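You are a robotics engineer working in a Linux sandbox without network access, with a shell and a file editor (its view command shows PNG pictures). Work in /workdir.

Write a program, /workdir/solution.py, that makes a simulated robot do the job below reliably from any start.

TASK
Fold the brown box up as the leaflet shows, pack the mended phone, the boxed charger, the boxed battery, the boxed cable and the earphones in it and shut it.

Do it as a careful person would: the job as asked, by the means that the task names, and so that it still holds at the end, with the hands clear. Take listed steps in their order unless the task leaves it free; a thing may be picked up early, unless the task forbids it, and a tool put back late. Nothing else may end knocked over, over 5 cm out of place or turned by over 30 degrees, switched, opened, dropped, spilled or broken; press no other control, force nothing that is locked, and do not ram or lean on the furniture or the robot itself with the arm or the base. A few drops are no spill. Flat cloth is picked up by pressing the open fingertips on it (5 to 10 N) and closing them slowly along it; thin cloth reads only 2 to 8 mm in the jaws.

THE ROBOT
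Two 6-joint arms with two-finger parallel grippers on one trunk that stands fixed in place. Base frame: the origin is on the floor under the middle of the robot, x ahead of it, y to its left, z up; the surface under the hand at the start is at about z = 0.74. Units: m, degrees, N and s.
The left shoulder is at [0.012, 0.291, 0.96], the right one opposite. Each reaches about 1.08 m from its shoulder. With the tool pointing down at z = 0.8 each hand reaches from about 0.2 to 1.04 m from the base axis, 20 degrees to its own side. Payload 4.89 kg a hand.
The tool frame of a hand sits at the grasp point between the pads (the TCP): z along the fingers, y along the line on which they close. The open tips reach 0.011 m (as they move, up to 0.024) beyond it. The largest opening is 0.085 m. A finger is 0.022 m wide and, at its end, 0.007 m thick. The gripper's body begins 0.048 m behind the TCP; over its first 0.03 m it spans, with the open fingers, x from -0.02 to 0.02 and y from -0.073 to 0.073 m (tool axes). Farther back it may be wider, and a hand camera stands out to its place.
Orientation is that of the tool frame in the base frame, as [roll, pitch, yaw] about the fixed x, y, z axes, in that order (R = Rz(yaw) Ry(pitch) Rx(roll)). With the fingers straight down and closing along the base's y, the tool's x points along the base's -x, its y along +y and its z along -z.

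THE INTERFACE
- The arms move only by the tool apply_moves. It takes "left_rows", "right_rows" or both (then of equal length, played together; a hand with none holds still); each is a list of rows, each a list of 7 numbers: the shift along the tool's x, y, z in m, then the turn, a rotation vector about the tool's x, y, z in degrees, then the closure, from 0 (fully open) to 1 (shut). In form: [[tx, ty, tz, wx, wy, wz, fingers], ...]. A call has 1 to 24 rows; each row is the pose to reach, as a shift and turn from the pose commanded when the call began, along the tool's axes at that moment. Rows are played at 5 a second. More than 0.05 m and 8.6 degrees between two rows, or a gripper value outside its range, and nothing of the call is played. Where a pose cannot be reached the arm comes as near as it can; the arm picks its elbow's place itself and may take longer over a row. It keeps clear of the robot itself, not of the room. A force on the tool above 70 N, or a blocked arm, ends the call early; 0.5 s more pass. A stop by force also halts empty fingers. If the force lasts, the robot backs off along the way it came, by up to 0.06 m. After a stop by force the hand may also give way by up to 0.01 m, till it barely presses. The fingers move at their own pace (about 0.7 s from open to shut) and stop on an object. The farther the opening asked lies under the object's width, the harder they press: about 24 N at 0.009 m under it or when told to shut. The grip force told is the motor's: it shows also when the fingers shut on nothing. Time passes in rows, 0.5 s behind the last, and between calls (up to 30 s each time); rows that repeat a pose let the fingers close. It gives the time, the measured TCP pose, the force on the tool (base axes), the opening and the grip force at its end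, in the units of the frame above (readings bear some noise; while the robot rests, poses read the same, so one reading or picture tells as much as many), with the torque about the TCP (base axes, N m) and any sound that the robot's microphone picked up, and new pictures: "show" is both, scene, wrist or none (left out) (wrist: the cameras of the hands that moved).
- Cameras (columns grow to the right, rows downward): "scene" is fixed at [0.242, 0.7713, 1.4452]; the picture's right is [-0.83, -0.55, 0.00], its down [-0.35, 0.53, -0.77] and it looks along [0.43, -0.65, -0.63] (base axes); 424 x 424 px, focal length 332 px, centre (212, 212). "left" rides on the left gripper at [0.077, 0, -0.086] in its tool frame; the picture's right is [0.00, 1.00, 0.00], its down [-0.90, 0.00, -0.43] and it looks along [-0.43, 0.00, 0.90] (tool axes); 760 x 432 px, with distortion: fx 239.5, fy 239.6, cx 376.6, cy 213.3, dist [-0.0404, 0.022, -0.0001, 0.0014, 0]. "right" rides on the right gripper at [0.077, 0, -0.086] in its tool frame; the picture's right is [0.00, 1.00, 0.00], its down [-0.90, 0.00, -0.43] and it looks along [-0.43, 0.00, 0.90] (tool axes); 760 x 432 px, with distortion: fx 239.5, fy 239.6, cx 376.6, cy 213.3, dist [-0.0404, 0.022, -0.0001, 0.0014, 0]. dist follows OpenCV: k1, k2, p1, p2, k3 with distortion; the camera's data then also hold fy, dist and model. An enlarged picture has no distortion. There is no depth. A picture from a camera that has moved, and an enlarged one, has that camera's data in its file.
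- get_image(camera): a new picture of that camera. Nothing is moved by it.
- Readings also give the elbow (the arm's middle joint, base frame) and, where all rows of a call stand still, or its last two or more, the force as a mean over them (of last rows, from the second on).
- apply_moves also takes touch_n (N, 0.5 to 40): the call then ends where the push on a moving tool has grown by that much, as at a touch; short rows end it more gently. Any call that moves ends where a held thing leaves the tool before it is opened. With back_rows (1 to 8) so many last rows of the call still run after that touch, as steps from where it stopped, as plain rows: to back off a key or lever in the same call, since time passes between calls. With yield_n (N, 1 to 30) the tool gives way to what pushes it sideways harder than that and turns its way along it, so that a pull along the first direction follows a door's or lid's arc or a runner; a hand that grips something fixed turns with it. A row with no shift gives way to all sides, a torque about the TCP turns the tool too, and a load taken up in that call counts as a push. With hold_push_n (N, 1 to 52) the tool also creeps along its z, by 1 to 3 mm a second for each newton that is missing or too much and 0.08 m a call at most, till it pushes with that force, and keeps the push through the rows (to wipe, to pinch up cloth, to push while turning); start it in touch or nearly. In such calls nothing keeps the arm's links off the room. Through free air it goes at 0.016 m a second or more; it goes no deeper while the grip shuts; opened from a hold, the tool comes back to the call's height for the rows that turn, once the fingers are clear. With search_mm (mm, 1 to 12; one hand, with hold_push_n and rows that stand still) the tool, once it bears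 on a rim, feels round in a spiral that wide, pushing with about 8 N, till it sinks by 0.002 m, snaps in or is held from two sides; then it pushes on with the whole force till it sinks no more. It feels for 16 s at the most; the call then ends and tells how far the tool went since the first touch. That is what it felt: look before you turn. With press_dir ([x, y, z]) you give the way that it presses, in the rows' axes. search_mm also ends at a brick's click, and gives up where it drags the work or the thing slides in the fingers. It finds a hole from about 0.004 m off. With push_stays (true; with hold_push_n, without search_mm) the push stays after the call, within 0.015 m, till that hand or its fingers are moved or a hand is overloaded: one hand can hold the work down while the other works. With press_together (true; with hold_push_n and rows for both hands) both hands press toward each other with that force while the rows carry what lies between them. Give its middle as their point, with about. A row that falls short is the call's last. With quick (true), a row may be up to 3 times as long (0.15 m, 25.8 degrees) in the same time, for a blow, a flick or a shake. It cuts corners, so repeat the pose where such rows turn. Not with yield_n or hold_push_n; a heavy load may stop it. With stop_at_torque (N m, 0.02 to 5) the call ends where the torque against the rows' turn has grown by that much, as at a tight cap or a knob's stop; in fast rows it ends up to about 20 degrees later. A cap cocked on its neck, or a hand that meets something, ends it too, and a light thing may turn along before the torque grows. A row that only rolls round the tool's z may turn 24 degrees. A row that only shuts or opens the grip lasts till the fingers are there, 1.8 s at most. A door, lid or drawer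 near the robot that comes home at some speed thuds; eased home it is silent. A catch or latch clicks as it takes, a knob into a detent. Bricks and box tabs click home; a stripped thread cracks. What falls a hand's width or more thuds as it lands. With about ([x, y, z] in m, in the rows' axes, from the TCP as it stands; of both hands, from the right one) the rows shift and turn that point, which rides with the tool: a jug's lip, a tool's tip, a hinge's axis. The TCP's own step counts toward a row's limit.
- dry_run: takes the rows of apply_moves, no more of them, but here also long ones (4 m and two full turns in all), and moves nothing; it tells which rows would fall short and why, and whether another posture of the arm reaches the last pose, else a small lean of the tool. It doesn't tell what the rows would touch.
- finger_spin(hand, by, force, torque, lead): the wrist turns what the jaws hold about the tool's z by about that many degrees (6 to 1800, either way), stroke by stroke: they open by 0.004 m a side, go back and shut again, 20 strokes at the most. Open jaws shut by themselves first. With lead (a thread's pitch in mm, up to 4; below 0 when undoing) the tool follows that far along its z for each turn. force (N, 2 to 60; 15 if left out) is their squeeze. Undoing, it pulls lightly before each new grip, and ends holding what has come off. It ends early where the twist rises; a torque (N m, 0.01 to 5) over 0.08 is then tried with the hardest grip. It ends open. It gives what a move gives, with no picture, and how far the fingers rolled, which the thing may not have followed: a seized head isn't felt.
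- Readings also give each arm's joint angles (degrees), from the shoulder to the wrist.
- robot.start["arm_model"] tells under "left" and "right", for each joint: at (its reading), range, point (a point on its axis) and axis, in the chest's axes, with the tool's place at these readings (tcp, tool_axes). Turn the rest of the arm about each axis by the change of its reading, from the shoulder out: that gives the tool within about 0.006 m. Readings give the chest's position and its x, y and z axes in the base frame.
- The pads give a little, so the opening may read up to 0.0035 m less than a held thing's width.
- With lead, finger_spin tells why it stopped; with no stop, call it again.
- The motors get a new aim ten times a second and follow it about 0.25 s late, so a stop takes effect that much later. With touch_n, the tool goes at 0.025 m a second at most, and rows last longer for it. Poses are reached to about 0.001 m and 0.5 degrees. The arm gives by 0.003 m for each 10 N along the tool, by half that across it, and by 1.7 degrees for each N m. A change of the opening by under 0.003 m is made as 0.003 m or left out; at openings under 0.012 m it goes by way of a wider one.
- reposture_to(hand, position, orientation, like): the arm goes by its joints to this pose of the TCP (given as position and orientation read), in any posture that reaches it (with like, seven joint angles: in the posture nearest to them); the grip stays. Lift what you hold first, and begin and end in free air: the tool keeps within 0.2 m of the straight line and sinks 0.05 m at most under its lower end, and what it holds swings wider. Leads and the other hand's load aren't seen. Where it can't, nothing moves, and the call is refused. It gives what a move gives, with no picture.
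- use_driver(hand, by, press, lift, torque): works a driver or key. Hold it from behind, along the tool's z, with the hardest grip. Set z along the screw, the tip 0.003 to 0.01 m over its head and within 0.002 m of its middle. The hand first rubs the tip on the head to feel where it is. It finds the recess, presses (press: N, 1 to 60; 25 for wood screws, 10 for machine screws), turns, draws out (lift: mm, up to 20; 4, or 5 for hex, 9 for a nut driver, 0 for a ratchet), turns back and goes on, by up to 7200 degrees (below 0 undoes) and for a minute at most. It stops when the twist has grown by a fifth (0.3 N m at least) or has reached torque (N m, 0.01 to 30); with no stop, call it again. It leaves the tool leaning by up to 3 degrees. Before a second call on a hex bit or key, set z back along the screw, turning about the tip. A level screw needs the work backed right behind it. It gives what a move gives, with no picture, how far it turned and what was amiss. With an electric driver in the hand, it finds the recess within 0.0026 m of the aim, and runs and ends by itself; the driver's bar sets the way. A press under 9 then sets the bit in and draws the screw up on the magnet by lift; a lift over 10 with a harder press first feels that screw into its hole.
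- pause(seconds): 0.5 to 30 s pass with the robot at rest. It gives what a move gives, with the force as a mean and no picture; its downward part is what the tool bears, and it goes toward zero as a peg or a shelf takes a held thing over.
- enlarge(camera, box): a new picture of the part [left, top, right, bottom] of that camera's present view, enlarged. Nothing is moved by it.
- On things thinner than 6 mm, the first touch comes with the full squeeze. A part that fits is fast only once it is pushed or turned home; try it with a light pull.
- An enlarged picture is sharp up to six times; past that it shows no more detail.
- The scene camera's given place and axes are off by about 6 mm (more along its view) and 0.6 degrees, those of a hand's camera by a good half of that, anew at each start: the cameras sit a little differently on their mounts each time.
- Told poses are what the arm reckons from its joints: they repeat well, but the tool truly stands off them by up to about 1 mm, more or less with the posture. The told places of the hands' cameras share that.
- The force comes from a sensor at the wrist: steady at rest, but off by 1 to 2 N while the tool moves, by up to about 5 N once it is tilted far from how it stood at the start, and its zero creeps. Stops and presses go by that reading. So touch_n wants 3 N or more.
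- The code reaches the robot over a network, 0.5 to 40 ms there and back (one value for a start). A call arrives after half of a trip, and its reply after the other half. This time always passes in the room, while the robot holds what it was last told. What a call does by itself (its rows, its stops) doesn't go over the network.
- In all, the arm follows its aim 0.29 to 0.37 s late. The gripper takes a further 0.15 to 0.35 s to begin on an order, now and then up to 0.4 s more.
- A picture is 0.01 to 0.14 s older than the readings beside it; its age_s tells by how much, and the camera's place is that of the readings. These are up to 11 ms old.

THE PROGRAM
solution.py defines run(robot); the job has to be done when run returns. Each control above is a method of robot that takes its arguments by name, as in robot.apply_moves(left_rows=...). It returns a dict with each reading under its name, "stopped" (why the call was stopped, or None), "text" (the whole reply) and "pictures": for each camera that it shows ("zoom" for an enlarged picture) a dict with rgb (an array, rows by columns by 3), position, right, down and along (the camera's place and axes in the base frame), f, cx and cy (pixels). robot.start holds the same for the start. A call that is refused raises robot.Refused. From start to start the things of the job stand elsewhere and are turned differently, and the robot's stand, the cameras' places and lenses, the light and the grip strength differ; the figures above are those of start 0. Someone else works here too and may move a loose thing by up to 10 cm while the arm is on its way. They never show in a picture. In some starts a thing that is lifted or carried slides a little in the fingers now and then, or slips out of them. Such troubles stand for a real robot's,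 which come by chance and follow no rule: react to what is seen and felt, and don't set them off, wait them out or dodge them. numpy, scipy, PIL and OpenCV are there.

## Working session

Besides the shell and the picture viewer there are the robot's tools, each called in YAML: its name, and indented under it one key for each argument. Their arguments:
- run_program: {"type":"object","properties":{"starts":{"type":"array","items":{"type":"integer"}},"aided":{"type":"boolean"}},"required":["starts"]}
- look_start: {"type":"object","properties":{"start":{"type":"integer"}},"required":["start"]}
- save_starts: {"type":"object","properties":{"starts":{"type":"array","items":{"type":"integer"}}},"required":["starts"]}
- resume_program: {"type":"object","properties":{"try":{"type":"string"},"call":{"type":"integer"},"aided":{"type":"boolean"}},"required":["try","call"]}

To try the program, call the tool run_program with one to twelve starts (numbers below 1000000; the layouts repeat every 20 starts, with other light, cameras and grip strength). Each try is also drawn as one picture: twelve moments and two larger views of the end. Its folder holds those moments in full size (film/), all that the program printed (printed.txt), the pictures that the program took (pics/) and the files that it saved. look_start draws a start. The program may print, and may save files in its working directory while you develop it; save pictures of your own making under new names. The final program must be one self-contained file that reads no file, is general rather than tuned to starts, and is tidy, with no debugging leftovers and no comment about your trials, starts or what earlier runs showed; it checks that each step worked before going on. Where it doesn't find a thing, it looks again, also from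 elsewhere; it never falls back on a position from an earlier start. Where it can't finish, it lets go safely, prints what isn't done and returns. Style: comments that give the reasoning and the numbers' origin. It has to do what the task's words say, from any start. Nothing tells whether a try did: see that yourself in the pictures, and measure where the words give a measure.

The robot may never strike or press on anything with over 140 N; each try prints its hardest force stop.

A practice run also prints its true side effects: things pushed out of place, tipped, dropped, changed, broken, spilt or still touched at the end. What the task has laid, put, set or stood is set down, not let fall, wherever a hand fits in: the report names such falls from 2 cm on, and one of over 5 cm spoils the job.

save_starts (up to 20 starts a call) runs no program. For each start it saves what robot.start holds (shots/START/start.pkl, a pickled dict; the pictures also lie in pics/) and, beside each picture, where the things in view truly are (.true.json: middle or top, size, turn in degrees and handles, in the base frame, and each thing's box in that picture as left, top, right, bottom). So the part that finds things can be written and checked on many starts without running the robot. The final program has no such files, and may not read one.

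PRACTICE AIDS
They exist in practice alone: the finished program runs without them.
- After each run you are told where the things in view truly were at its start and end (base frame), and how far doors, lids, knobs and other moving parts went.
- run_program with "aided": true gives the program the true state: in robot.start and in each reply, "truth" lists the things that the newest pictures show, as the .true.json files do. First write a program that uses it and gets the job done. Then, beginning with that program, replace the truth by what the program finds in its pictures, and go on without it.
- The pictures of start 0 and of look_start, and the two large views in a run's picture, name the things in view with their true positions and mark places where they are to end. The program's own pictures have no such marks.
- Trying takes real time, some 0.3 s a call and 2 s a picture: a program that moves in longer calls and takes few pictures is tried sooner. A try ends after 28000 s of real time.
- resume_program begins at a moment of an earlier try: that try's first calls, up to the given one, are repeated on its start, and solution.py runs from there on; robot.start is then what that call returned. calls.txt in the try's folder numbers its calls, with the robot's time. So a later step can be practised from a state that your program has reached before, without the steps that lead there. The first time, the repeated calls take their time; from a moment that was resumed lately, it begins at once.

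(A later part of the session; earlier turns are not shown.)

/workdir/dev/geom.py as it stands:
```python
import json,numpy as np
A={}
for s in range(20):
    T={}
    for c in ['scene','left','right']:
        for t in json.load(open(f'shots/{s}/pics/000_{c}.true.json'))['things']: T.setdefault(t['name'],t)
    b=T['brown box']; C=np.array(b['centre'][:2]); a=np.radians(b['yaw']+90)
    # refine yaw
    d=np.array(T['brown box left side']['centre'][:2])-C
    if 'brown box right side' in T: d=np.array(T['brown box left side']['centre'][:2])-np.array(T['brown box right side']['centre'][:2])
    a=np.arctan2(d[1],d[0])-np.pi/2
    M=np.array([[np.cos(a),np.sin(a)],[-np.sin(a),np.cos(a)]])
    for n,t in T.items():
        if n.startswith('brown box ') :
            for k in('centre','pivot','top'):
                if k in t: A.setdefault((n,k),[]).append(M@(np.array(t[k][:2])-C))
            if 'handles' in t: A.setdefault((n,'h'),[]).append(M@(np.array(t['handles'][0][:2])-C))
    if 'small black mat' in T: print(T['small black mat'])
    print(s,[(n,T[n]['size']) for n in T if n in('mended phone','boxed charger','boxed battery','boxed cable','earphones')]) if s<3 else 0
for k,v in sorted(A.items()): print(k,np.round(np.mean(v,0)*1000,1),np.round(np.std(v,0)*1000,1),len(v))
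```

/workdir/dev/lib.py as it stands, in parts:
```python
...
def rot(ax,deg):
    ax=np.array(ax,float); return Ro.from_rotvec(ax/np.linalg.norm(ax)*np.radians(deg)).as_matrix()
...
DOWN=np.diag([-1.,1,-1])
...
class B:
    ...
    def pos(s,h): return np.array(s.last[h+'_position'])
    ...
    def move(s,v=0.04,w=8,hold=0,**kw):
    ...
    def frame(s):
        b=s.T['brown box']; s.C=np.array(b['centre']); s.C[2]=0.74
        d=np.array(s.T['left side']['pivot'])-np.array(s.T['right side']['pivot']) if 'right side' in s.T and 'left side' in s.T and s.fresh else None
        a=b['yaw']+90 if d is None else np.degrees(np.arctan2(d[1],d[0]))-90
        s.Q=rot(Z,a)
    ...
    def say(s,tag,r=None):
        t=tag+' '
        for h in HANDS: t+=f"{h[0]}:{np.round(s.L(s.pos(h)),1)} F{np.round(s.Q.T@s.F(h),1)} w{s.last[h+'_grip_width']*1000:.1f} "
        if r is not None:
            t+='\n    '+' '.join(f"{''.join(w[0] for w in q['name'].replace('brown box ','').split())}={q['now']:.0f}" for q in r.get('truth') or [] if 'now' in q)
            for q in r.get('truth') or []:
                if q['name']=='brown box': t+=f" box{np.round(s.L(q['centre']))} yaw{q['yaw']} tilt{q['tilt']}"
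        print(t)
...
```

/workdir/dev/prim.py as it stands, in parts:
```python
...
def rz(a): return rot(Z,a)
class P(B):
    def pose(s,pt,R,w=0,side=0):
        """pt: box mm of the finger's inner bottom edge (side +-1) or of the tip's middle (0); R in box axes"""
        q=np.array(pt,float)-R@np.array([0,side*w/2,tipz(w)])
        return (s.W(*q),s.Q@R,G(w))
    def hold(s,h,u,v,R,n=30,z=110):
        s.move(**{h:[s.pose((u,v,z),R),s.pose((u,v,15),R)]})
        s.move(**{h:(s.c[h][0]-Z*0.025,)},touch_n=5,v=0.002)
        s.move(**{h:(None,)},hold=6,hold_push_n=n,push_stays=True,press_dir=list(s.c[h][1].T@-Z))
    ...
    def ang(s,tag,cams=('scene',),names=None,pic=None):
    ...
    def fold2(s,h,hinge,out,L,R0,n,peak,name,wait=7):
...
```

View /workdir/pics/tops.png

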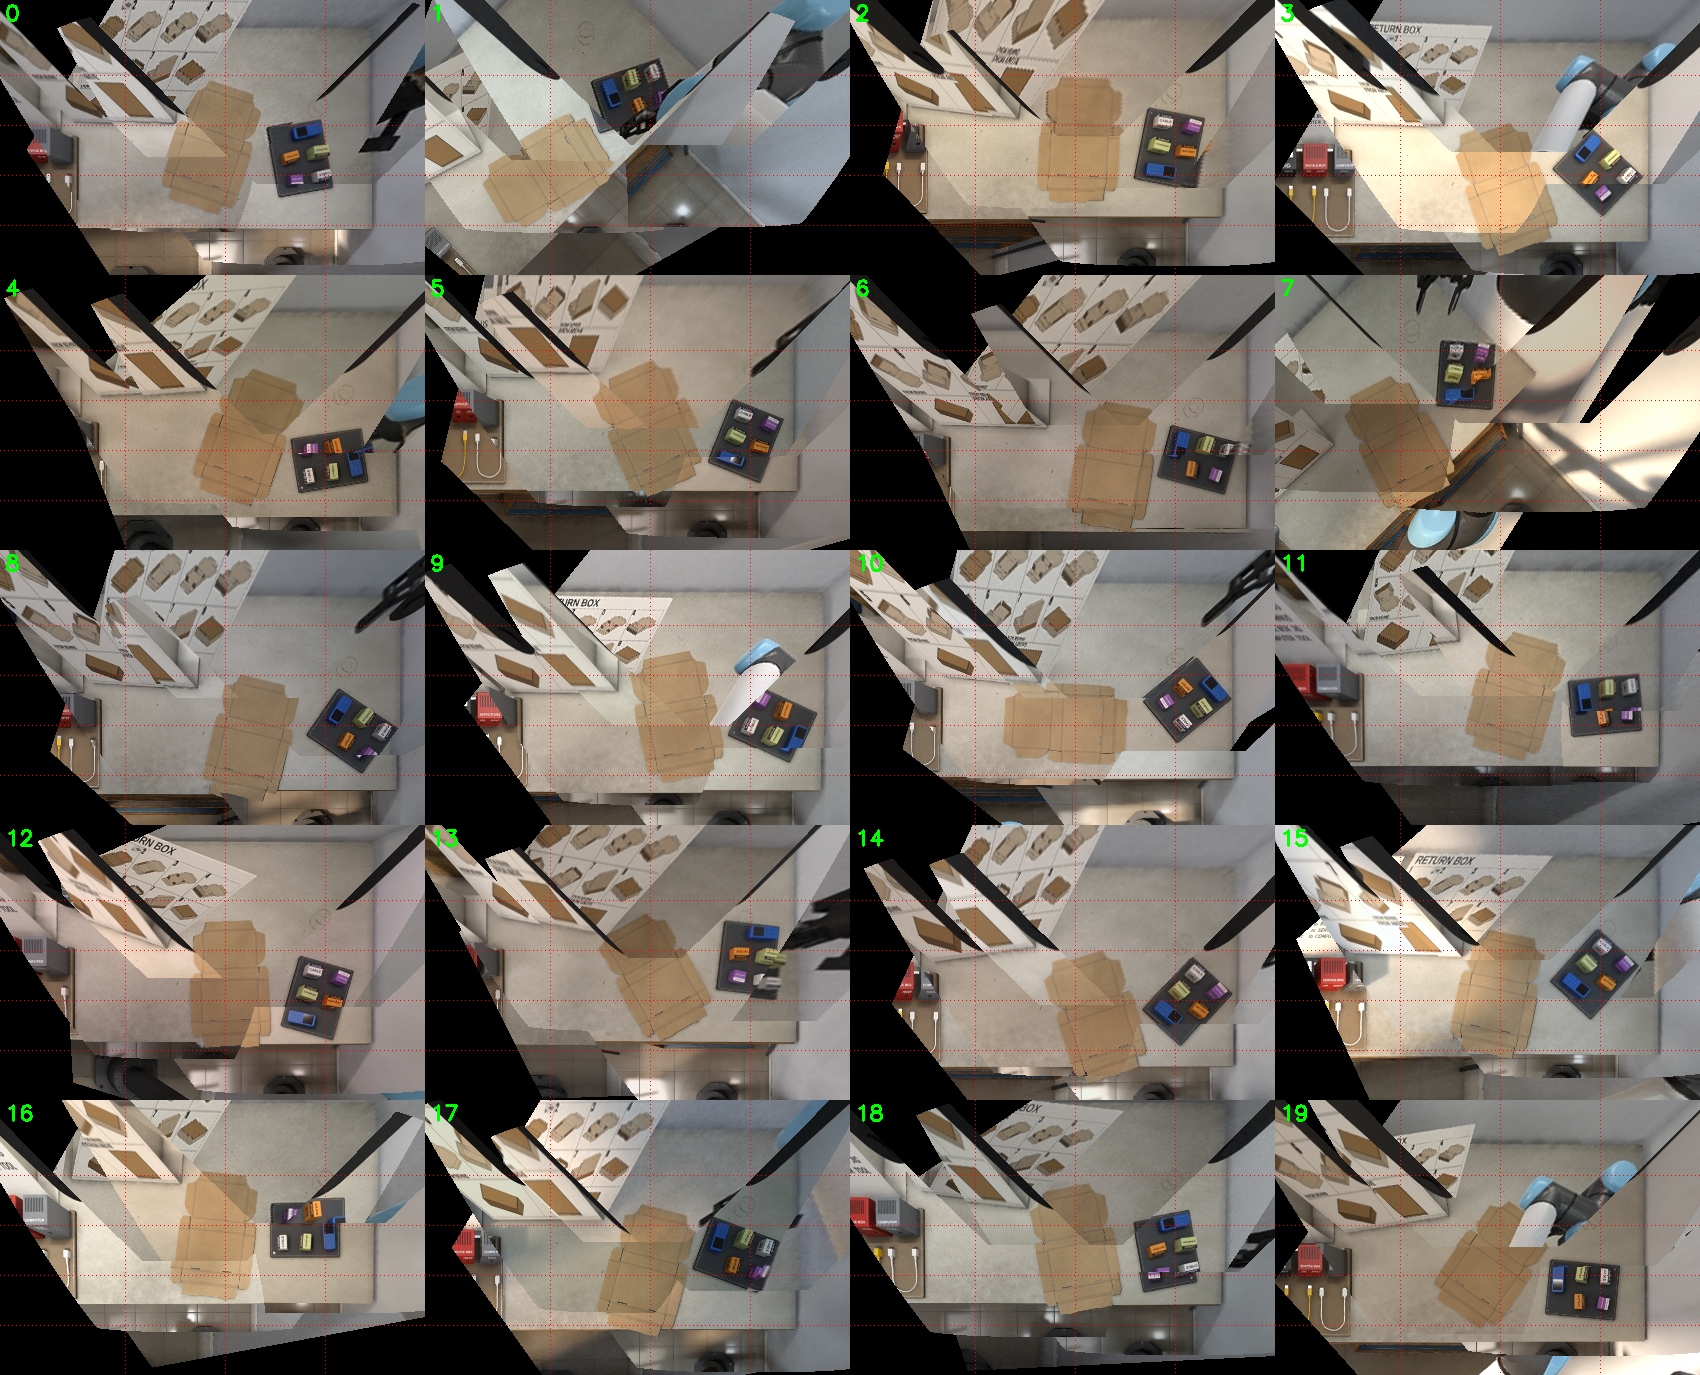

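```bash
cd /workdir; python3 - <<'E'
import pickle,numpy as np
from PIL import Image
rows=[]
for s in (1,7,10):
    S=pickle.load(open(f'shots/{s}/start.pkl','rb'))
    P=S['pictures']
    a=np.zeros((432,424,3),np.uint8); a[:424]=P['scene']['rgb']
    rows.append(np.hstack([a,P['left']['rgb'],P['right']['rgb']]))
    print(s,S['left_position'],S['right_position'],P['scene']['position'],P['scene']['along'],S['chest position'],S['chest axes'])
Image.fromarray(np.vstack(rows)).save('pics/t.png')
import json
for s in (1,7,10):
    T={}
    for c in ['scene','left','right']:
        for t in json.load(open(f'shots/{s}/pics/000_{c}.true.json'))['things']: T.setdefault(t['name'],t)
    for n,t in T.items():
        if not n.startswith('brown box '): print(s,n,t.get('centre'),t.get('yaw'),t.get('size'))
E
```

```text
1 [0.5478, 0.3432, 0.9896] [0.5824, -0.1597, 1.0357] [0.0538 0.9765 1.627 ] [ 0.5328 -0.4475 -0.7182] [0.0003, -0.0001, 0.96] [[1.0, 0.0, 0.0], [0.0, 1.0, 0.0], [0.0, 0.0, 1.0]]
7 [0.6289, 0.4455, 1.0614] [0.5526, -0.096, 1.0646] [-0.8415  0.9297  1.885 ] [ 0.7839 -0.2213 -0.5801] [-0.0, 0.0, 0.96] [[1.0, 0.0, 0.0], [0.0, 1.0, 0.0], [0.0, 0.0, 1.0]]
10 [0.5582, -0.0509, 1.0567] [0.3539, -0.4353, 1.0433] [0.0051 0.6481 1.4157] [ 0.6514 -0.4933 -0.5765] [-0.0, -0.0001, 0.9603] [[1.0, 0.0004, 0.0], [-0.0004, 1.0, 0.0], [0.0, 0.0, 1.0]]
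1 brown box [0.647, 0.351, 0.741] 31.0 [0.223, 0.163, 0.003]
1 mended phone [0.913, 0.196, 0.754] -158.0 [0.104, 0.043, 0.016]
1 boxed charger [0.966, 0.119, 0.758] -165.0 [0.056, 0.042, 0.024]
1 boxed battery [0.867, 0.085, 0.754] -156.0 [0.056, 0.04, 0.016]
1 boxed cable [0.995, 0.034, 0.755] -159.0 [0.052, 0.038, 0.019]
1 earphones [0.896, 0.0, 0.755] -167.0 [0.044, 0.04, 0.019]
7 brown box [0.57, 0.38, 0.741] -63.0 [0.223, 0.163, 0.003]
7 mended phone [0.813, 0.176, 0.754] -91.0 [0.104, 0.043, 0.016]
7 boxed charger [0.905, 0.195, 0.758] -98.0 [0.056, 0.042, 0.024]
7 boxed battery [0.897, 0.09, 0.754] -89.0 [0.056, 0.04, 0.016]
7 boxed cable [0.994, 0.189, 0.755] -92.0 [0.052, 0.038, 0.019]
7 earphones [0.987, 0.084, 0.755] -100.0 [0.044, 0.04, 0.019]
10 brown box [0.606, -0.025, 0.741] -3.0 [0.223, 0.163, 0.003]
10 mended phone [0.741, -0.54, 0.754] 42.0 [0.104, 0.043, 0.016]
10 boxed charger [0.664, -0.486, 0.758] 35.0 [0.056, 0.042, 0.024]
10 boxed battery [0.746, -0.419, 0.754] 44.0 [0.056, 0.04, 0.016]
10 boxed cable [0.607, -0.416, 0.755] 41.0 [0.052, 0.038, 0.019]
10 earphones [0.689, -0.35, 0.755] 33.0 [0.044, 0.04, 0.019]
```

View /workdir/pics/t.png

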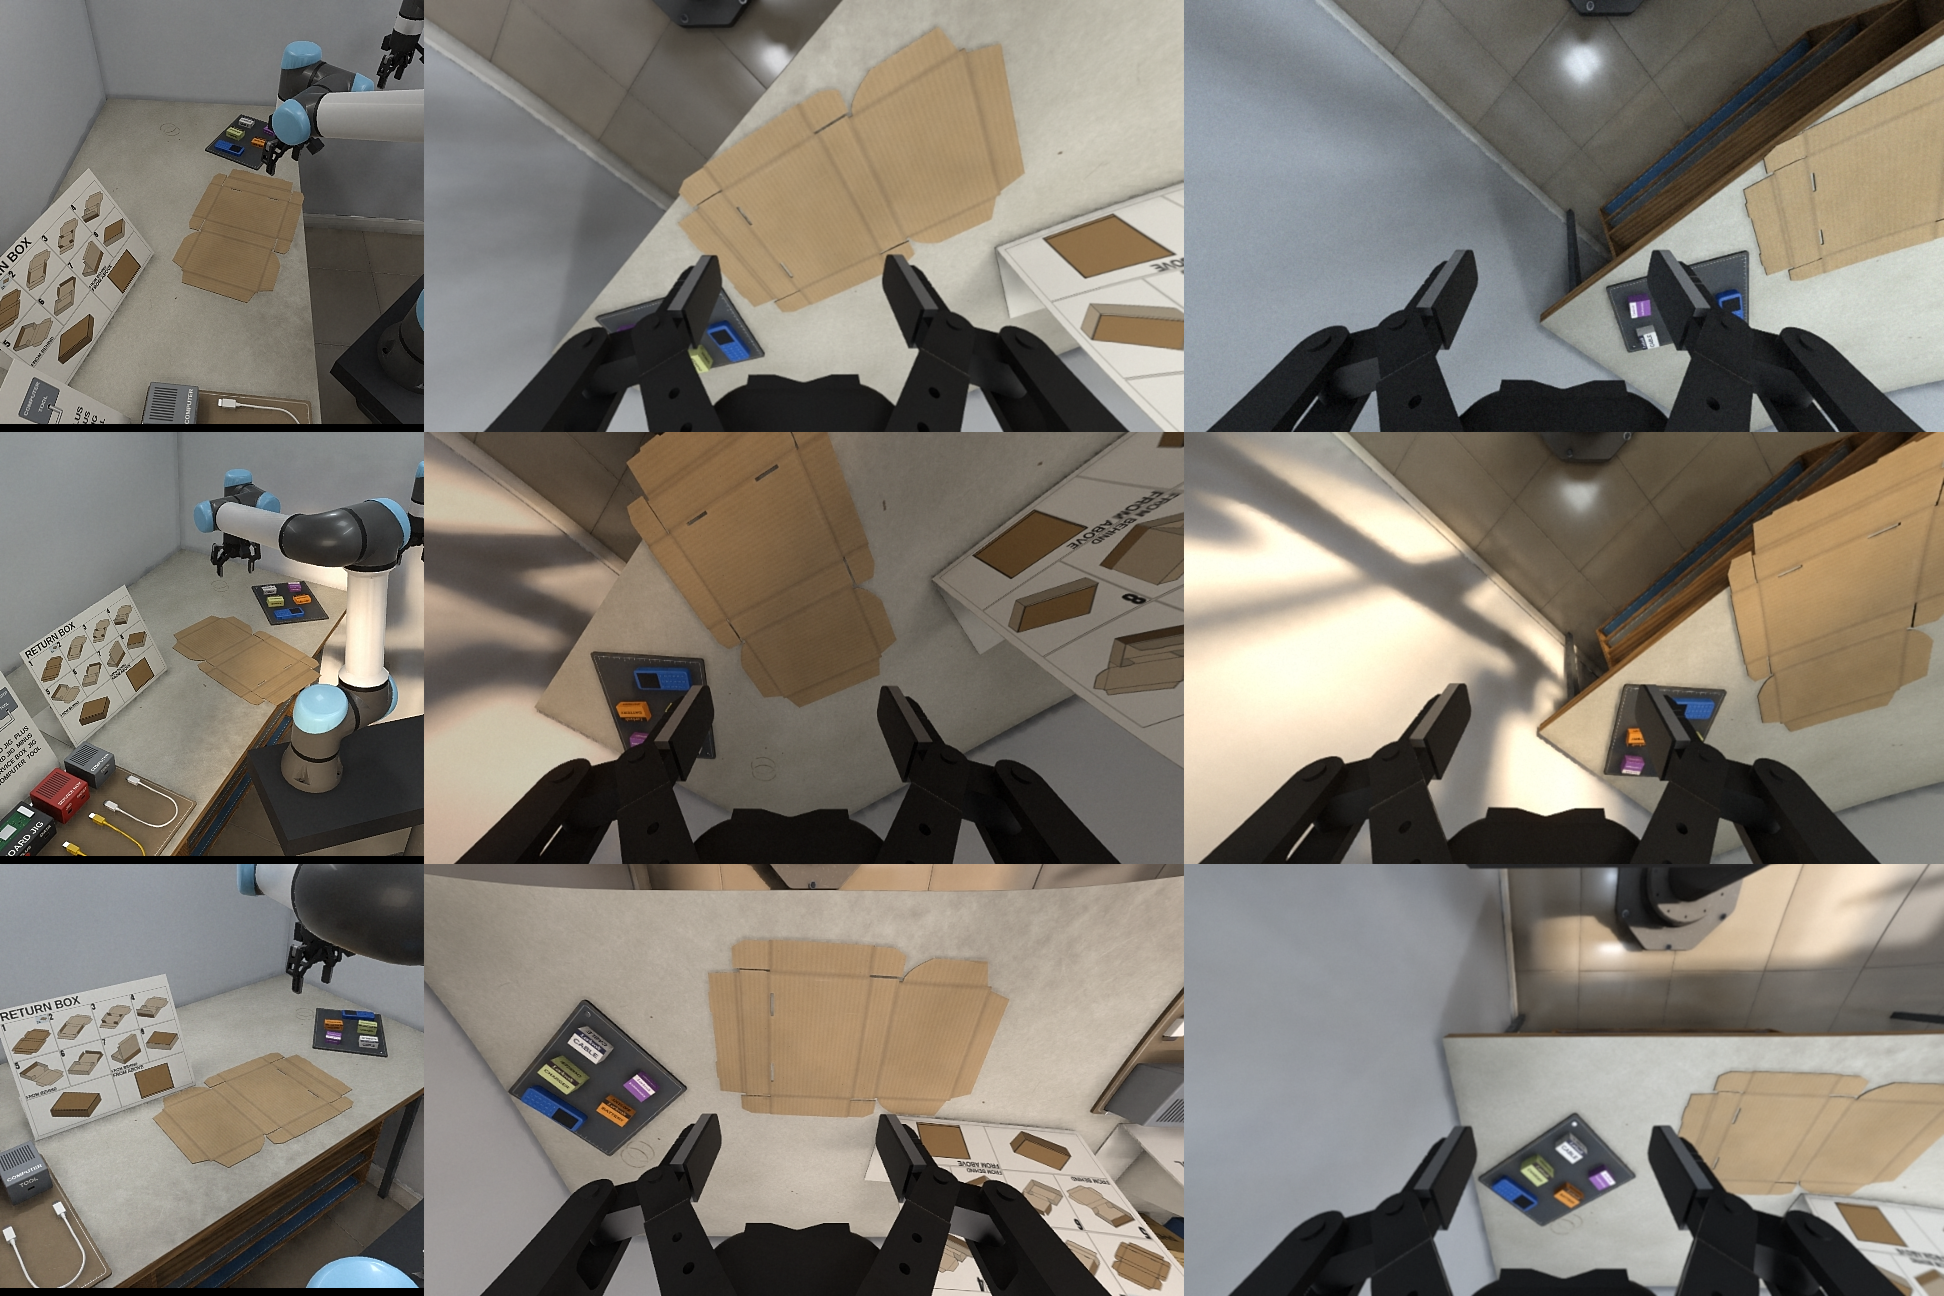

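```bash
cd /workdir; cat > dev/e16.py <<'E'
def run(robot):
    b=P(robot); b.frame()
    RL=rot(X,-25)@rz(-90)@DOWN; RR=rot(X,25)@rz(90)@DOWN
    b.move(right=b.pose((0,-200,200),DOWN,85))
    # drag by the two open tips
    b.move(left=[b.pose((40,0,100),rz(-90)@DOWN,85),b.pose((40,0,12),rz(-90)@DOWN,85)])
    b.move(left=(b.c['left'][0]-Z*0.02,),touch_n=4,v=0.002); print('tip z',b.pos('left')[2]-0.0096)
    b.move(left=(None,),hold=5,hold_push_n=12)
    p,R,g=b.c['left']; b.move(left=(p+b.Q@np.array([0,0.02,0]),rz(-8)@R),hold_push_n=12,v=0.006,w=3); b.say('drag')
    b.move(left=(b.c['left'][0]+Z*0.1,)); b.ang('dragged',['scene','left'],['box']); print(b.T['brown box']['yaw']+90-np.degrees(np.arctan2(b.Q[1,0],b.Q[0,0])))
    b.frame()
    b.hold('left',0,70,RL)
    b.fold2('right',(0,-111.5,0),-Y,45,DOWN,12,170,'rs',wait=1)
    robot.pause(seconds=20); b.ang('later',['right'],['rs'])
E
cat dev/lib.py dev/prim.py dev/e16.py > solution.py
```

```text
(no output)
```

run_program:
  starts: [2,22,6,16,18]
  aided: true

```text
start 2: the program ran to its end; ended at 64 s after 25 calls; force stops 0; side effects: parcel is still touched; picture: runs/043_start2/film.png
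truly, at the start (base frame, m): brown box middle [0.679, -0.011, 0.741], turned -93.0 degrees; mended phone middle [0.622, -0.313, 0.754], turned -98.0 degrees; brown box inside top [0.681, -0.011, 0.743], turned -93.0 degrees; boxed charger middle [0.715, -0.306, 0.758], turned -105.0 degrees; boxed battery middle [0.695, -0.409, 0.754], turned -96.0 degrees; boxed cable middle [0.803, -0.323, 0.755], turned -99.0 degrees; earphones middle [0.783, -0.426, 0.755], turned -107.0 degrees; brown box front wall middle [0.575, -0.006, 0.741], turned to -0.0 degrees (shut 90.0, open 0.0); brown box left side middle [0.685, 0.123, 0.741], turned to 0.0 degrees (shut 90.0, open 0.0); brown box wall top middle [0.549, -0.005, 0.741], turned to -0.0 degrees (shut 90.0, open 0.0); brown box left front ear middle [0.579, 0.128, 0.741], turned to -0.0 degrees (shut 90.0, open 0.0); brown box inner wall middle [0.524, -0.004, 0.741], turned to 0.0 degrees (shut 90.0, open 0.0); brown box back wall middle [0.783, -0.016, 0.741], turned to -0.0 degrees (shut 90.0, open 0.0); brown box left back ear middle [0.789, 0.118, 0.741], turned to 0.0 degrees (shut 90.0, open 0.0); brown box right side middle [0.673, -0.145, 0.741], turned to 0.0 degrees (shut 90.0, open 0.0); brown box right front ear middle [0.566, -0.14, 0.741], turned to -0.0 degrees (shut 90.0, open 0.0)
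truly, at the end (base frame, m): brown box middle [0.683, 0.004, 0.741], turned -94.0 degrees; mended phone middle [0.622, -0.313, 0.754], turned -98.0 degrees; brown box inside top [0.684, 0.004, 0.743], turned -94.0 degrees; boxed charger middle [0.715, -0.306, 0.758], turned -105.0 degrees; boxed battery middle [0.695, -0.409, 0.754], turned -96.0 degrees; boxed cable middle [0.803, -0.323, 0.755], turned -99.0 degrees; earphones middle [0.783, -0.426, 0.755], turned -107.0 degrees; brown box left side middle [0.692, 0.138, 0.742], turned to 0.0 degrees (shut 90.0, open 0.0); brown box right side middle [0.674, -0.11, 0.764], turned to 83.5 degrees (shut 90.0, open 0.0); brown box left back ear middle [0.796, 0.13, 0.742], turned to 0.0 degrees (shut 90.0, open 0.0); brown box right back ear middle [0.772, -0.131, 0.762], turned to -34.2 degrees (shut 90.0, open 0.0); brown box left front ear middle [0.586, 0.145, 0.742], turned to -0.0 degrees (shut 90.0, open 0.0); brown box right front ear middle [0.571, -0.118, 0.762], turned to -34.2 degrees (shut 90.0, open 0.0); brown box front wall middle [0.578, 0.011, 0.742], turned to 0.0 degrees (shut 90.0, open 0.0); brown box back wall middle [0.786, -0.004, 0.742], turned to 0.0 degrees (shut 90.0, open 0.0); brown box wall top middle [0.553, 0.013, 0.742], turned to 0.0 degrees (shut 90.0, open 0.0)
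truly, parts that move: brown box front wall turns from 90 (shut) to 0 (open) degrees: -0 at the start, -0 to -0 on the way, 0 at the end; brown box left side turns from 90 (shut) to 0 (open) degrees: 0 at the start, 0 to 0 on the way, 0 at the end; brown box wall top turns from 90 (shut) to 0 (open) degrees: -0 at the start, -0 to -0 on the way, 0 at the end; brown box left front ear turns from 90 (shut) to 0 (open) degrees: -0 at the start, -0 to -0 on the way, -0 at the end; brown box inner wall turns from 90 (shut) to 0 (open) degrees: 0 at the start, 0 to 0 on the way, -0 at the end; brown box back wall turns from 90 (shut) to 0 (open) degrees: -0 at the start, -0 to -0 on the way, 0 at the end; brown box left back ear turns from 90 (shut) to 0 (open) degrees: 0 at the start, 0 to 0 on the way, 0 at the end; brown box right side turns from 90 (shut) to 0 (open) degrees: 0 at the start, 0 to 159.2 on the way, 83.5 at the end
tip z 0.7447999999999999
drag l:[40.8 17.9 13.7] F[-1.1 -4.6  9.9] w86.1 r:[  -0.4 -200.   210.9] F[-0.5  0.1  0. ] w85.3 
dragged box=([1.0, 13.0, 2.0], -94.0, 0)
-1.4324026708122086
42.6 peak rs=159.2
rest rs=83.5
later rs=83.5

start 22: the program ran to its end; ended at 66 s after 25 calls; force stops 0; side effects: parcel is still touched; picture: runs/043_start22/film.png
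truly, at the start (base frame, m): brown box middle [0.679, -0.011, 0.741], turned -93.0 degrees; mended phone middle [0.622, -0.313, 0.754], turned -98.0 degrees; brown box inside top [0.681, -0.011, 0.743], turned -93.0 degrees; boxed charger middle [0.715, -0.306, 0.758], turned -105.0 degrees; boxed battery middle [0.695, -0.409, 0.754], turned -96.0 degrees; boxed cable middle [0.803, -0.323, 0.755], turned -99.0 degrees; earphones middle [0.783, -0.426, 0.755], turned -107.0 degrees; brown box left front ear middle [0.579, 0.128, 0.741], turned to -0.0 degrees (shut 90.0, open 0.0); brown box wall top middle [0.549, -0.005, 0.741], turned to -0.0 degrees (shut 90.0, open 0.0); brown box front wall middle [0.575, -0.006, 0.741], turned to -0.0 degrees (shut 90.0, open 0.0); brown box inner wall middle [0.524, -0.004, 0.741], turned to 0.0 degrees (shut 90.0, open 0.0); brown box left side middle [0.685, 0.123, 0.741], turned to 0.0 degrees (shut 90.0, open 0.0); brown box right front ear middle [0.566, -0.14, 0.741], turned to -0.0 degrees (shut 90.0, open 0.0); brown box left back ear middle [0.789, 0.118, 0.741], turned to 0.0 degrees (shut 90.0, open 0.0); brown box back wall middle [0.783, -0.016, 0.741], turned to -0.0 degrees (shut 90.0, open 0.0); brown box right side middle [0.673, -0.145, 0.741], turned to 0.0 degrees (shut 90.0, open 0.0)
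truly, at the end (base frame, m): brown box middle [0.682, 0.003, 0.741], turned -94.0 degrees; mended phone middle [0.622, -0.313, 0.754], turned -98.0 degrees; brown box inside top [0.684, 0.003, 0.743], turned -94.0 degrees; boxed charger middle [0.715, -0.306, 0.758], turned -105.0 degrees; boxed battery middle [0.695, -0.409, 0.754], turned -96.0 degrees; boxed cable middle [0.803, -0.323, 0.755], turned -99.0 degrees; earphones middle [0.783, -0.426, 0.755], turned -107.0 degrees; brown box left side middle [0.692, 0.137, 0.742], turned to 0.0 degrees (shut 90.0, open 0.0); brown box right side middle [0.674, -0.11, 0.764], turned to 84.2 degrees (shut 90.0, open 0.0); brown box left back ear middle [0.795, 0.129, 0.742], turned to 0.0 degrees (shut 90.0, open 0.0); brown box left front ear middle [0.585, 0.144, 0.742], turned to 0.0 degrees (shut 90.0, open 0.0); brown box right back ear middle [0.772, -0.132, 0.762], turned to -35.2 degrees (shut 90.0, open 0.0); brown box right front ear middle [0.572, -0.119, 0.762], turned to -35.2 degrees (shut 90.0, open 0.0); brown box front wall middle [0.578, 0.011, 0.742], turned to 0.0 degrees (shut 90.0, open 0.0); brown box back wall middle [0.786, -0.004, 0.741], turned to 0.0 degrees (shut 90.0, open 0.0); brown box wall top middle [0.552, 0.012, 0.742], turned to -0.0 degrees (shut 90.0, open 0.0)
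truly, parts that move: brown box left front ear turns from 90 (shut) to 0 (open) degrees: -0 at the start, -0 to -0 on the way, 0 at the end; brown box wall top turns from 90 (shut) to 0 (open) degrees: -0 at the start, -0 to -0 on the way, -0 at the end; brown box front wall turns from 90 (shut) to 0 (open) degrees: -0 at the start, -0 to -0 on the way, 0 at the end; brown box inner wall turns from 90 (shut) to 0 (open) degrees: 0 at the start, 0 to 0 on the way, -0 at the end; brown box left side turns from 90 (shut) to 0 (open) degrees: 0 at the start, 0 to 0 on the way, 0 at the end; brown box right front ear turns from 90 (shut) to 0 (open) degrees: -0 at the start, -73.5 to -0 on the way, -35.2 at the end; brown box left back ear turns from 90 (shut) to 0 (open) degrees: 0 at the start, 0 to 0 on the way, 0 at the end; brown box back wall turns from 90 (shut) to 0 (open) degrees: -0 at the start, -0 to -0 on the way, 0 at the end
tip z 0.7447999999999999
drag l:[41.2 17.6 13.3] F[-1.1 -5.9 10.8] w86.5 r:[  -0.3 -200.4  209.6] F[-0.4 -0.  -0.1] w85.3 
dragged box=([0.0, 13.0, 2.0], -94.0, 0)
-1.4324026708122086
41.9 peak rs=159.4
rest rs=84.2
later rs=84.2

start 6: the program ran to its end; ended at 63 s after 25 calls; force stops 0; side effects: parcel is still touched; picture: runs/043_start6/film.png
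truly, at the start (base frame, m): brown box middle [0.475, -0.141, 0.741], turned -99.0 degrees; mended phone middle [0.615, -0.405, 0.754], turned 168.0 degrees; brown box inside top [0.476, -0.142, 0.743], turned -99.0 degrees; boxed charger middle [0.617, -0.498, 0.758], turned 161.0 degrees; boxed battery middle [0.515, -0.472, 0.754], turned 170.0 degrees; boxed cable middle [0.594, -0.585, 0.755], turned 167.0 degrees; earphones middle [0.492, -0.559, 0.755], turned 159.0 degrees; small black mat middle [0.562, -0.489, 0.743], turned 165.0 degrees; brown box left back ear middle [0.598, -0.026, 0.741], turned to 0.0 degrees (shut 90.0, open 0.0); brown box left side middle [0.496, -0.009, 0.741], turned to 0.0 degrees (shut 90.0, open 0.0); brown box left lid wing middle [0.698, -0.052, 0.741], turned to 0.0 degrees (shut 90.0, open 0.0); brown box back wall middle [0.578, -0.158, 0.741], turned to -0.0 degrees (shut 90.0, open 0.0); brown box left front ear middle [0.391, 0.008, 0.741], turned to -0.0 degrees (shut 90.0, open 0.0); brown box lid middle [0.675, -0.174, 0.741], turned to 0.0 degrees (shut 90.0, open 0.0); brown box right side middle [0.453, -0.274, 0.741], turned to 0.0 degrees (shut 90.0, open 0.0); brown box right back ear middle [0.556, -0.29, 0.741], turned to 0.0 degrees (shut 90.0, open 0.0)
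truly, at the end (base frame, m): brown box middle [0.48, -0.127, 0.741], turned -101.0 degrees; mended phone middle [0.615, -0.405, 0.754], turned 168.0 degrees; brown box inside top [0.481, -0.127, 0.743], turned -101.0 degrees; boxed charger middle [0.617, -0.498, 0.758], turned 161.0 degrees; boxed battery middle [0.515, -0.472, 0.754], turned 170.0 degrees; boxed cable middle [0.594, -0.585, 0.755], turned 167.0 degrees; earphones middle [0.492, -0.559, 0.755], turned 159.0 degrees; brown box left side middle [0.505, 0.005, 0.742], turned to 0.0 degrees (shut 90.0, open 0.0); brown box right side middle [0.458, -0.239, 0.764], turned to 84.1 degrees (shut 90.0, open 0.0); brown box left back ear middle [0.607, -0.015, 0.742], turned to 0.0 degrees (shut 90.0, open 0.0); brown box right back ear middle [0.552, -0.272, 0.762], turned to -35.4 degrees (shut 90.0, open 0.0); brown box left front ear middle [0.4, 0.025, 0.742], turned to -0.0 degrees (shut 90.0, open 0.0); brown box right front ear middle [0.355, -0.236, 0.762], turned to -35.3 degrees (shut 90.0, open 0.0); brown box front wall middle [0.377, -0.107, 0.742], turned to 0.0 degrees (shut 90.0, open 0.0); brown box back wall middle [0.582, -0.147, 0.742], turned to 0.0 degrees (shut 90.0, open 0.0); brown box wall top middle [0.352, -0.102, 0.742], turned to -0.0 degrees (shut 90.0, open 0.0)
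truly, parts that move: brown box left back ear turns from 90 (shut) to 0 (open) degrees: 0 at the start, 0 to 0 on the way, 0 at the end; brown box left side turns from 90 (shut) to 0 (open) degrees: 0 at the start, 0 to 0 on the way, 0 at the end; brown box left lid wing turns from 90 (shut) to 0 (open) degrees: 0 at the start, 0 to 0 on the way, 0 at the end; brown box back wall turns from 90 (shut) to 0 (open) degrees: -0 at the start, -0 to -0 on the way, 0 at the end; brown box left front ear turns from 90 (shut) to 0 (open) degrees: -0 at the start, -0 to -0 on the way, -0 at the end; brown box lid turns from 90 (shut) to 0 (open) degrees: 0 at the start, 0 to 0 on the way, -0 at the end; brown box right side turns from 90 (shut) to 0 (open) degrees: 0 at the start, 0 to 159.6 on the way, 84.1 at the end; brown box right back ear turns from 90 (shut) to 0 (open) degrees: 0 at the start, -74.1 to 0 on the way, -35.4 at the end
tip z 0.7438999999999999
drag l:[40.8 17.5 12.5] F[-0.5 -5.7 10.2] w86.4 r:[  -0.  -200.3  209.7] F[-0.1 -0.5  0. ] w85.2 
dragged box=([1.0, 14.0, 2.0], -101.0, 0)
-1.9605171966448864
43.2 peak rs=159.6
rest rs=84.1
later rs=84.1

start 16: the program ran to its end; ended at 65 s after 25 calls; force stops 0; side effects: parcel is still touched; picture: runs/043_start16/film.png
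truly, at the start (base frame, m): brown box middle [0.69, 0.054, 0.741], turned -96.0 degrees; mended phone middle [0.748, -0.405, 0.754], turned 4.0 degrees; brown box inside top [0.692, 0.054, 0.743], turned -96.0 degrees; boxed charger middle [0.722, -0.315, 0.758], turned -3.0 degrees; boxed battery middle [0.827, -0.314, 0.754], turned 6.0 degrees; boxed cable middle [0.721, -0.225, 0.755], turned 3.0 degrees; earphones middle [0.826, -0.224, 0.755], turned -5.0 degrees; brown box inner wall middle [0.536, 0.07, 0.741], turned to 0.0 degrees (shut 90.0, open 0.0); brown box wall top middle [0.561, 0.068, 0.741], turned to -0.0 degrees (shut 90.0, open 0.0); brown box front wall middle [0.587, 0.065, 0.741], turned to -0.0 degrees (shut 90.0, open 0.0); brown box left front ear middle [0.599, 0.198, 0.741], turned to -0.0 degrees (shut 90.0, open 0.0); brown box left side middle [0.705, 0.187, 0.741], turned to 0.0 degrees (shut 90.0, open 0.0); brown box right front ear middle [0.57, -0.068, 0.741], turned to -0.0 degrees (shut 90.0, open 0.0); brown box right side middle [0.676, -0.08, 0.741], turned to 0.0 degrees (shut 90.0, open 0.0); brown box back wall middle [0.794, 0.043, 0.741], turned to -0.0 degrees (shut 90.0, open 0.0); small black mat middle [0.777, -0.31, 0.743], turned 1.0 degrees
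truly, at the end (base frame, m): brown box middle [0.695, 0.07, 0.741], turned -97.0 degrees; mended phone middle [0.748, -0.405, 0.754], turned 4.0 degrees; brown box inside top [0.697, 0.069, 0.743], turned -97.0 degrees; boxed charger middle [0.722, -0.315, 0.758], turned -3.0 degrees; boxed battery middle [0.827, -0.314, 0.754], turned 6.0 degrees; boxed cable middle [0.721, -0.225, 0.755], turned 3.0 degrees; earphones middle [0.826, -0.224, 0.755], turned -5.0 degrees; brown box left side middle [0.712, 0.203, 0.742], turned to 0.0 degrees (shut 90.0, open 0.0); brown box right side middle [0.68, -0.044, 0.764], turned to 83.4 degrees (shut 90.0, open 0.0); brown box left back ear middle [0.815, 0.189, 0.742], turned to 0.0 degrees (shut 90.0, open 0.0); brown box right back ear middle [0.777, -0.07, 0.762], turned to -33.3 degrees (shut 90.0, open 0.0); brown box left front ear middle [0.607, 0.216, 0.742], turned to -0.0 degrees (shut 90.0, open 0.0); brown box right front ear middle [0.577, -0.046, 0.762], turned to -33.2 degrees (shut 90.0, open 0.0); brown box front wall middle [0.592, 0.083, 0.742], turned to 0.0 degrees (shut 90.0, open 0.0); brown box back wall middle [0.798, 0.056, 0.741], turned to 0.0 degrees (shut 90.0, open 0.0); brown box wall top middle [0.566, 0.086, 0.742], turned to -0.0 degrees (shut 90.0, open 0.0)
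truly, parts that move: brown box inner wall turns from 90 (shut) to 0 (open) degrees: 0 at the start, 0 to 0 on the way, -0 at the end; brown box wall top turns from 90 (shut) to 0 (open) degrees: -0 at the start, -0 to -0 on the way, -0 at the end; brown box front wall turns from 90 (shut) to 0 (open) degrees: -0 at the start, -0 to -0 on the way, 0 at the end; brown box left front ear turns from 90 (shut) to 0 (open) degrees: -0 at the start, -0 to -0 on the way, -0 at the end; brown box left side turns from 90 (shut) to 0 (open) degrees: 0 at the start, 0 to 0 on the way, 0 at the end; brown box right front ear turns from 90 (shut) to 0 (open) degrees: -0 at the start, -71.1 to -0 on the way, -33.2 at the end; brown box right side turns from 90 (shut) to 0 (open) degrees: 0 at the start, 0 to 158.7 on the way, 83.4 at the end; brown box back wall turns from 90 (shut) to 0 (open) degrees: -0 at the start, -0 to -0 on the way, 0 at the end
tip z 0.7445999999999999
drag l:[41.  17.1 13.2] F[ 0.3 -5.7 10.4] w86.4 r:[  -0.5 -200.   210. ] F[-0.3 -0.   0.5] w85.2 
dragged box=([1.0, 14.0, 2.0], -98.0, 0)
-1.8298249049704216
43.0 peak rs=158.7
rest rs=83.4
later rs=83.4

start 18: the program ran to its end; ended at 64 s after 25 calls; force stops 0; side effects: parcel is still touched; picture: runs/043_start18/film.png
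truly, at the start (base frame, m): brown box middle [0.635, -0.011, 0.741], turned -79.0 degrees; mended phone middle [0.791, -0.365, 0.754], turned 104.0 degrees; brown box inside top [0.636, -0.011, 0.743], turned -79.0 degrees; boxed charger middle [0.707, -0.406, 0.758], turned 97.0 degrees; boxed battery middle [0.687, -0.303, 0.754], turned 106.0 degrees; boxed cable middle [0.618, -0.423, 0.755], turned 103.0 degrees; earphones middle [0.599, -0.32, 0.755], turned 95.0 degrees; brown box left front ear middle [0.504, 0.1, 0.741], turned to -0.0 degrees (shut 90.0, open 0.0); brown box left side middle [0.609, 0.121, 0.741], turned to 0.0 degrees (shut 90.0, open 0.0); brown box front wall middle [0.532, -0.031, 0.741], turned to -0.0 degrees (shut 90.0, open 0.0); brown box wall top middle [0.507, -0.036, 0.741], turned to -0.0 degrees (shut 90.0, open 0.0); brown box inner wall middle [0.482, -0.04, 0.741], turned to -0.0 degrees (shut 90.0, open 0.0); small black mat middle [0.692, -0.353, 0.743], turned 101.0 degrees; brown box left back ear middle [0.711, 0.14, 0.741], turned to 0.0 degrees (shut 90.0, open 0.0); brown box back wall middle [0.737, 0.009, 0.741], turned to -0.0 degrees (shut 90.0, open 0.0); brown box right front ear middle [0.555, -0.163, 0.741], turned to -0.0 degrees (shut 90.0, open 0.0)
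truly, at the end (base frame, m): brown box middle [0.635, 0.003, 0.741], turned -80.0 degrees; mended phone middle [0.791, -0.365, 0.754], turned 104.0 degrees; brown box inside top [0.636, 0.004, 0.743], turned -80.0 degrees; boxed battery middle [0.687, -0.303, 0.754], turned 106.0 degrees; boxed cable middle [0.618, -0.423, 0.755], turned 103.0 degrees; earphones middle [0.599, -0.32, 0.755], turned 95.0 degrees; brown box right side middle [0.654, -0.109, 0.764], turned to 83.5 degrees (shut 90.0, open 0.0); brown box left side middle [0.612, 0.136, 0.742], turned to 0.0 degrees (shut 90.0, open 0.0); brown box right back ear middle [0.754, -0.106, 0.762], turned to -34.3 degrees (shut 90.0, open 0.0); brown box left back ear middle [0.714, 0.153, 0.742], turned to 0.0 degrees (shut 90.0, open 0.0); brown box left front ear middle [0.507, 0.117, 0.742], turned to -0.0 degrees (shut 90.0, open 0.0); brown box right front ear middle [0.556, -0.142, 0.762], turned to -34.2 degrees (shut 90.0, open 0.0); brown box front wall middle [0.532, -0.014, 0.742], turned to 0.0 degrees (shut 90.0, open 0.0); brown box back wall middle [0.738, 0.021, 0.741], turned to 0.0 degrees (shut 90.0, open 0.0); brown box wall top middle [0.506, -0.019, 0.742], turned to -0.0 degrees (shut 90.0, open 0.0); brown box inner wall middle [0.481, -0.023, 0.742], turned to -0.0 degrees (shut 90.0, open 0.0)
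truly, parts that move: brown box left front ear turns from 90 (shut) to 0 (open) degrees: -0 at the start, -0 to -0 on the way, -0 at the end; brown box left side turns from 90 (shut) to 0 (open) degrees: 0 at the start, 0 to 0 on the way, 0 at the end; brown box front wall turns from 90 (shut) to 0 (open) degrees: -0 at the start, -0 to -0 on the way, 0 at the end; brown box wall top turns from 90 (shut) to 0 (open) degrees: -0 at the start, -0 to -0 on the way, -0 at the end; brown box inner wall turns from 90 (shut) to 0 (open) degrees: -0 at the start, -0 to -0 on the way, -0 at the end; brown box left back ear turns from 90 (shut) to 0 (open) degrees: 0 at the start, 0 to 0 on the way, 0 at the end; brown box back wall turns from 90 (shut) to 0 (open) degrees: -0 at the start, -0 to -0 on the way, 0 at the end; brown box right front ear turns from 90 (shut) to 0 (open) degrees: -0 at the start, -72.8 to -0 on the way, -34.2 at the end
tip z 0.7442
drag l:[41.1 17.6 13. ] F[-0.2 -5.2 10.6] w86.4 r:[  -0.2 -200.5  209.8] F[-0.2  0.1  0.2] w85.3 
dragged box=([1.0, 13.0, 2.0], -80.0, 0)
-0.9999999999999982
42.0 peak rs=159.2
rest rs=83.5
later rs=83.5
```

```bash
cd /workdir; python3 dev/geom.py | tail -45; python3 -c "
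from PIL import Image
print(Image.open('pics/blank.png').size)"; ls runs/00*; ls runs/001_start2/pics runs/002_start2/pics 2>/dev/null | head -30
```

```text
{'name': 'small black mat', 'centre': [0.56, -0.416, 0.743], 'size': [0.218, 0.278, 0.006], 'yaw': 9.0, 'tilt': 0, 'foot_top_z': [0.74, 0.746], 'box': [251, 95, 325, 151]}
{'name': 'small black mat', 'centre': [0.562, -0.489, 0.743], 'size': [0.218, 0.278, 0.006], 'yaw': 165.0, 'tilt': 0, 'foot_top_z': [0.74, 0.746], 'box': [237, 168, 324, 201]}
{'name': 'small black mat', 'centre': [0.57, -0.492, 0.743], 'size': [0.218, 0.278, 0.006], 'yaw': 145.0, 'tilt': 0, 'foot_top_z': [0.74, 0.746], 'box': [296, 166, 396, 203]}
{'name': 'small black mat', 'centre': [0.677, -0.416, 0.743], 'size': [0.218, 0.278, 0.006], 'yaw': -174.0, 'tilt': 0, 'foot_top_z': [0.74, 0.746], 'box': [254, 176, 325, 218]}
{'name': 'small black mat', 'centre': [0.613, -0.359, 0.743], 'size': [0.218, 0.278, 0.006], 'yaw': -106.0, 'tilt': 0, 'foot_top_z': [0.74, 0.746], 'box': [204, 114, 286, 160]}
{'name': 'small black mat', 'centre': [0.777, -0.31, 0.743], 'size': [0.218, 0.278, 0.006], 'yaw': 1.0, 'tilt': 0, 'foot_top_z': [0.74, 0.746], 'box': [252, 169, 319, 222]}
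{'name': 'small black mat', 'centre': [0.692, -0.353, 0.743], 'size': [0.218, 0.278, 0.006], 'yaw': 101.0, 'tilt': 0, 'foot_top_z': [0.74, 0.746], 'box': [224, 130, 320, 178]}
{'name': 'small black mat', 'centre': [0.541, -0.335, 0.743], 'size': [0.218, 0.278, 0.006], 'yaw': 175.0, 'tilt': 0, 'foot_top_z': [0.74, 0.746], 'box': [233, 150, 324, 220]}
('brown box back wall', 'centre') [104.4  -0. ] [0.4 0.5] 20
('brown box back wall', 'pivot') [81.6 -0.1] [0.4 0.5] 20
('brown box front wall', 'centre') [-104.2    0.2] [0.4 0.4] 19
('brown box front wall', 'pivot') [-81.5  -0. ] [0.4 0.5] 19
('brown box inner wall', 'centre') [-155.4    0.3] [0.4 0.4] 13
('brown box inner wall', 'h') [-169.5    0.2] [0.4 0.5] 13
('brown box inner wall', 'pivot') [-133.3    0.3] [0.3 0.4] 13
('brown box inside', 'top') [ 1.8 -0.1] [0.5 0.5] 20
('brown box left back ear', 'centre') [103.8 133.8] [0.5 0.5] 16
('brown box left back ear', 'h') [122.8 124.6] [0.4 0.4] 16
('brown box left back ear', 'pivot') [ 78.2 134.6] [0.5 0.4] 16
('brown box left front ear', 'centre') [-106.4  134.1] [0.4 0.5] 15
('brown box left front ear', 'h') [-128.8  125. ] [0.4 0.4] 15
('brown box left front ear', 'pivot') [-78.1 134.7] [0.3 0.4] 15
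('brown box left lid wing', 'centre') [206.3 123.8] [0.3 0.5] 8
('brown box left lid wing', 'h') [216.1 135.6] [0.5 0.4] 8
('brown box left lid wing', 'pivot') [203.2 106.7] [0.4 0.4] 8
('brown box left side', 'centre') [  0.  134.1] [0.3 0.3] 20
('brown box left side', 'pivot') [1.000e-01 1.115e+02] [0.4 0.4] 20
('brown box lid', 'centre') [203.1  -0.4] [0.4 0.4] 9
('brown box lid', 'pivot') [126.8  -0.2] [0.3 0.5] 9
('brown box lid flap', 'centre') [298.7   0.3] [0. 0.] 1
('brown box lid flap', 'h') [3.09e+02 2.00e-01] [0. 0.] 1
('brown box lid flap', 'pivot') [280.3   0.3] [0. 0.] 1
('brown box right back ear', 'centre') [ 103.7 -133.8] [0.4 0.4] 8
('brown box right back ear', 'h') [ 122.4 -129.8] [0.2 0.5] 8
('brown box right back ear', 'pivot') [  78.2 -135. ] [0.4 0.5] 8
('brown box right front ear', 'centre') [-106.7 -134. ] [0.6 0.2] 9
('brown box right front ear', 'h') [-129.  -129.7] [0.6 0.2] 9
('brown box right front ear', 'pivot') [ -78.2 -134.6] [0.5 0.3] 9
('brown box right lid wing', 'centre') [ 205.8 -124.8] [0.3 0.5] 3
('brown box right lid wing', 'h') [ 216.3 -136.3] [0.5 0.1] 3
('brown box right lid wing', 'pivot') [ 203.1 -107.5] [0.4 0.4] 3
('brown box right side', 'centre') [   0.  -134.2] [0.3 0.4] 17
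('brown box right side', 'pivot') [   0.  -111.5] [0.4 0.4] 17
('brown box wall top', 'centre') [-130.1    0. ] [0.2 0.5] 14
('brown box wall top', 'pivot') [-1.265e+02  1.000e-01] [0.5 0.5] 14
(1500, 1000)
runs/002_start1:
pics

runs/003_start2:
calls.txt
film
film.png
l0.pkl
l0.png
leaf.pkl
leaf.png
leaf0.pkl
leaf0.png
leaf1.pkl
leaf1.png
leaf2.pkl
leaf2.png
leaf3.pkl
leaf3.png
pics
printed.txt
solution.py

runs/004_start2:
calls.txt
film
film.png
leaf.pkl
leaf.png
leafz.pkl
leafz.png
n0.pkl
n0.png
n1.pkl
n1.png
n2.pkl
n2.png
n3.pkl
n3.png
n4.pkl
n4.png
pics
printed.txt
sc.pkl
sc.png
solution.py
top.pkl
top.png
topz.pkl
topz.png

runs/005_start2:
calls.txt
film
film.png
leaf.pkl
leaf.png
m0.pkl
m0.png
m1.pkl
m1.png
m10.pkl
m10.png
m11.pkl
m11.png
m12.pkl
m12.png
m13.pkl
m13.png
m14.pkl
m14.png
m2.pkl
m2.png
m3.pkl
m3.png
m4.pkl
m4.png
m5.pkl
m5.png
m6.pkl
m6.png
m7.pkl
m7.png
m8.pkl
m8.png
m9.pkl
m9.png
pics
printed.txt
solution.py
z0.pkl
z0.png
z1.pkl
z1.png
z10.pkl
z10.png
z11.pkl
z11.png
z12.pkl
z12.png
z13.pkl
z13.png
z14.pkl
z14.png
z2.pkl
z2.png
z3.pkl
z3.png
z4.pkl
z4.png
z5.pkl
z5.png
z6.pkl
z6.png
z7.pkl
z7.png
z8.pkl
z8.png
z9.pkl
z9.png

runs/006_start12:
a.pkl
a.png
calls.txt
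film
film.png
pics
printed.txt
solution.py

runs/007_start12:
a0.pkl
a0.png
a10.pkl
a10.png
a20.pkl
a20.png
a30.pkl
a30.png
a40.pkl
a40.png
a5.pkl
a5.png
a50.pkl
a50.png
a60.pkl
a60.png
a70.pkl
a70.png
a80.pkl
a80.png
a90.pkl
a90.png
calls.txt
film
film.png
pics
printed.txt
rel.pkl
rel.png
solution.py

runs/008_start12:
a.pkl
a.png
calls.txt
film
film.png
pics
printed.txt
solution.py

runs/009_start12:
calls.txt
film
film.png
pad.pkl
pad.png
pics
printed.txt
side.pkl
side.png
solution.py
```

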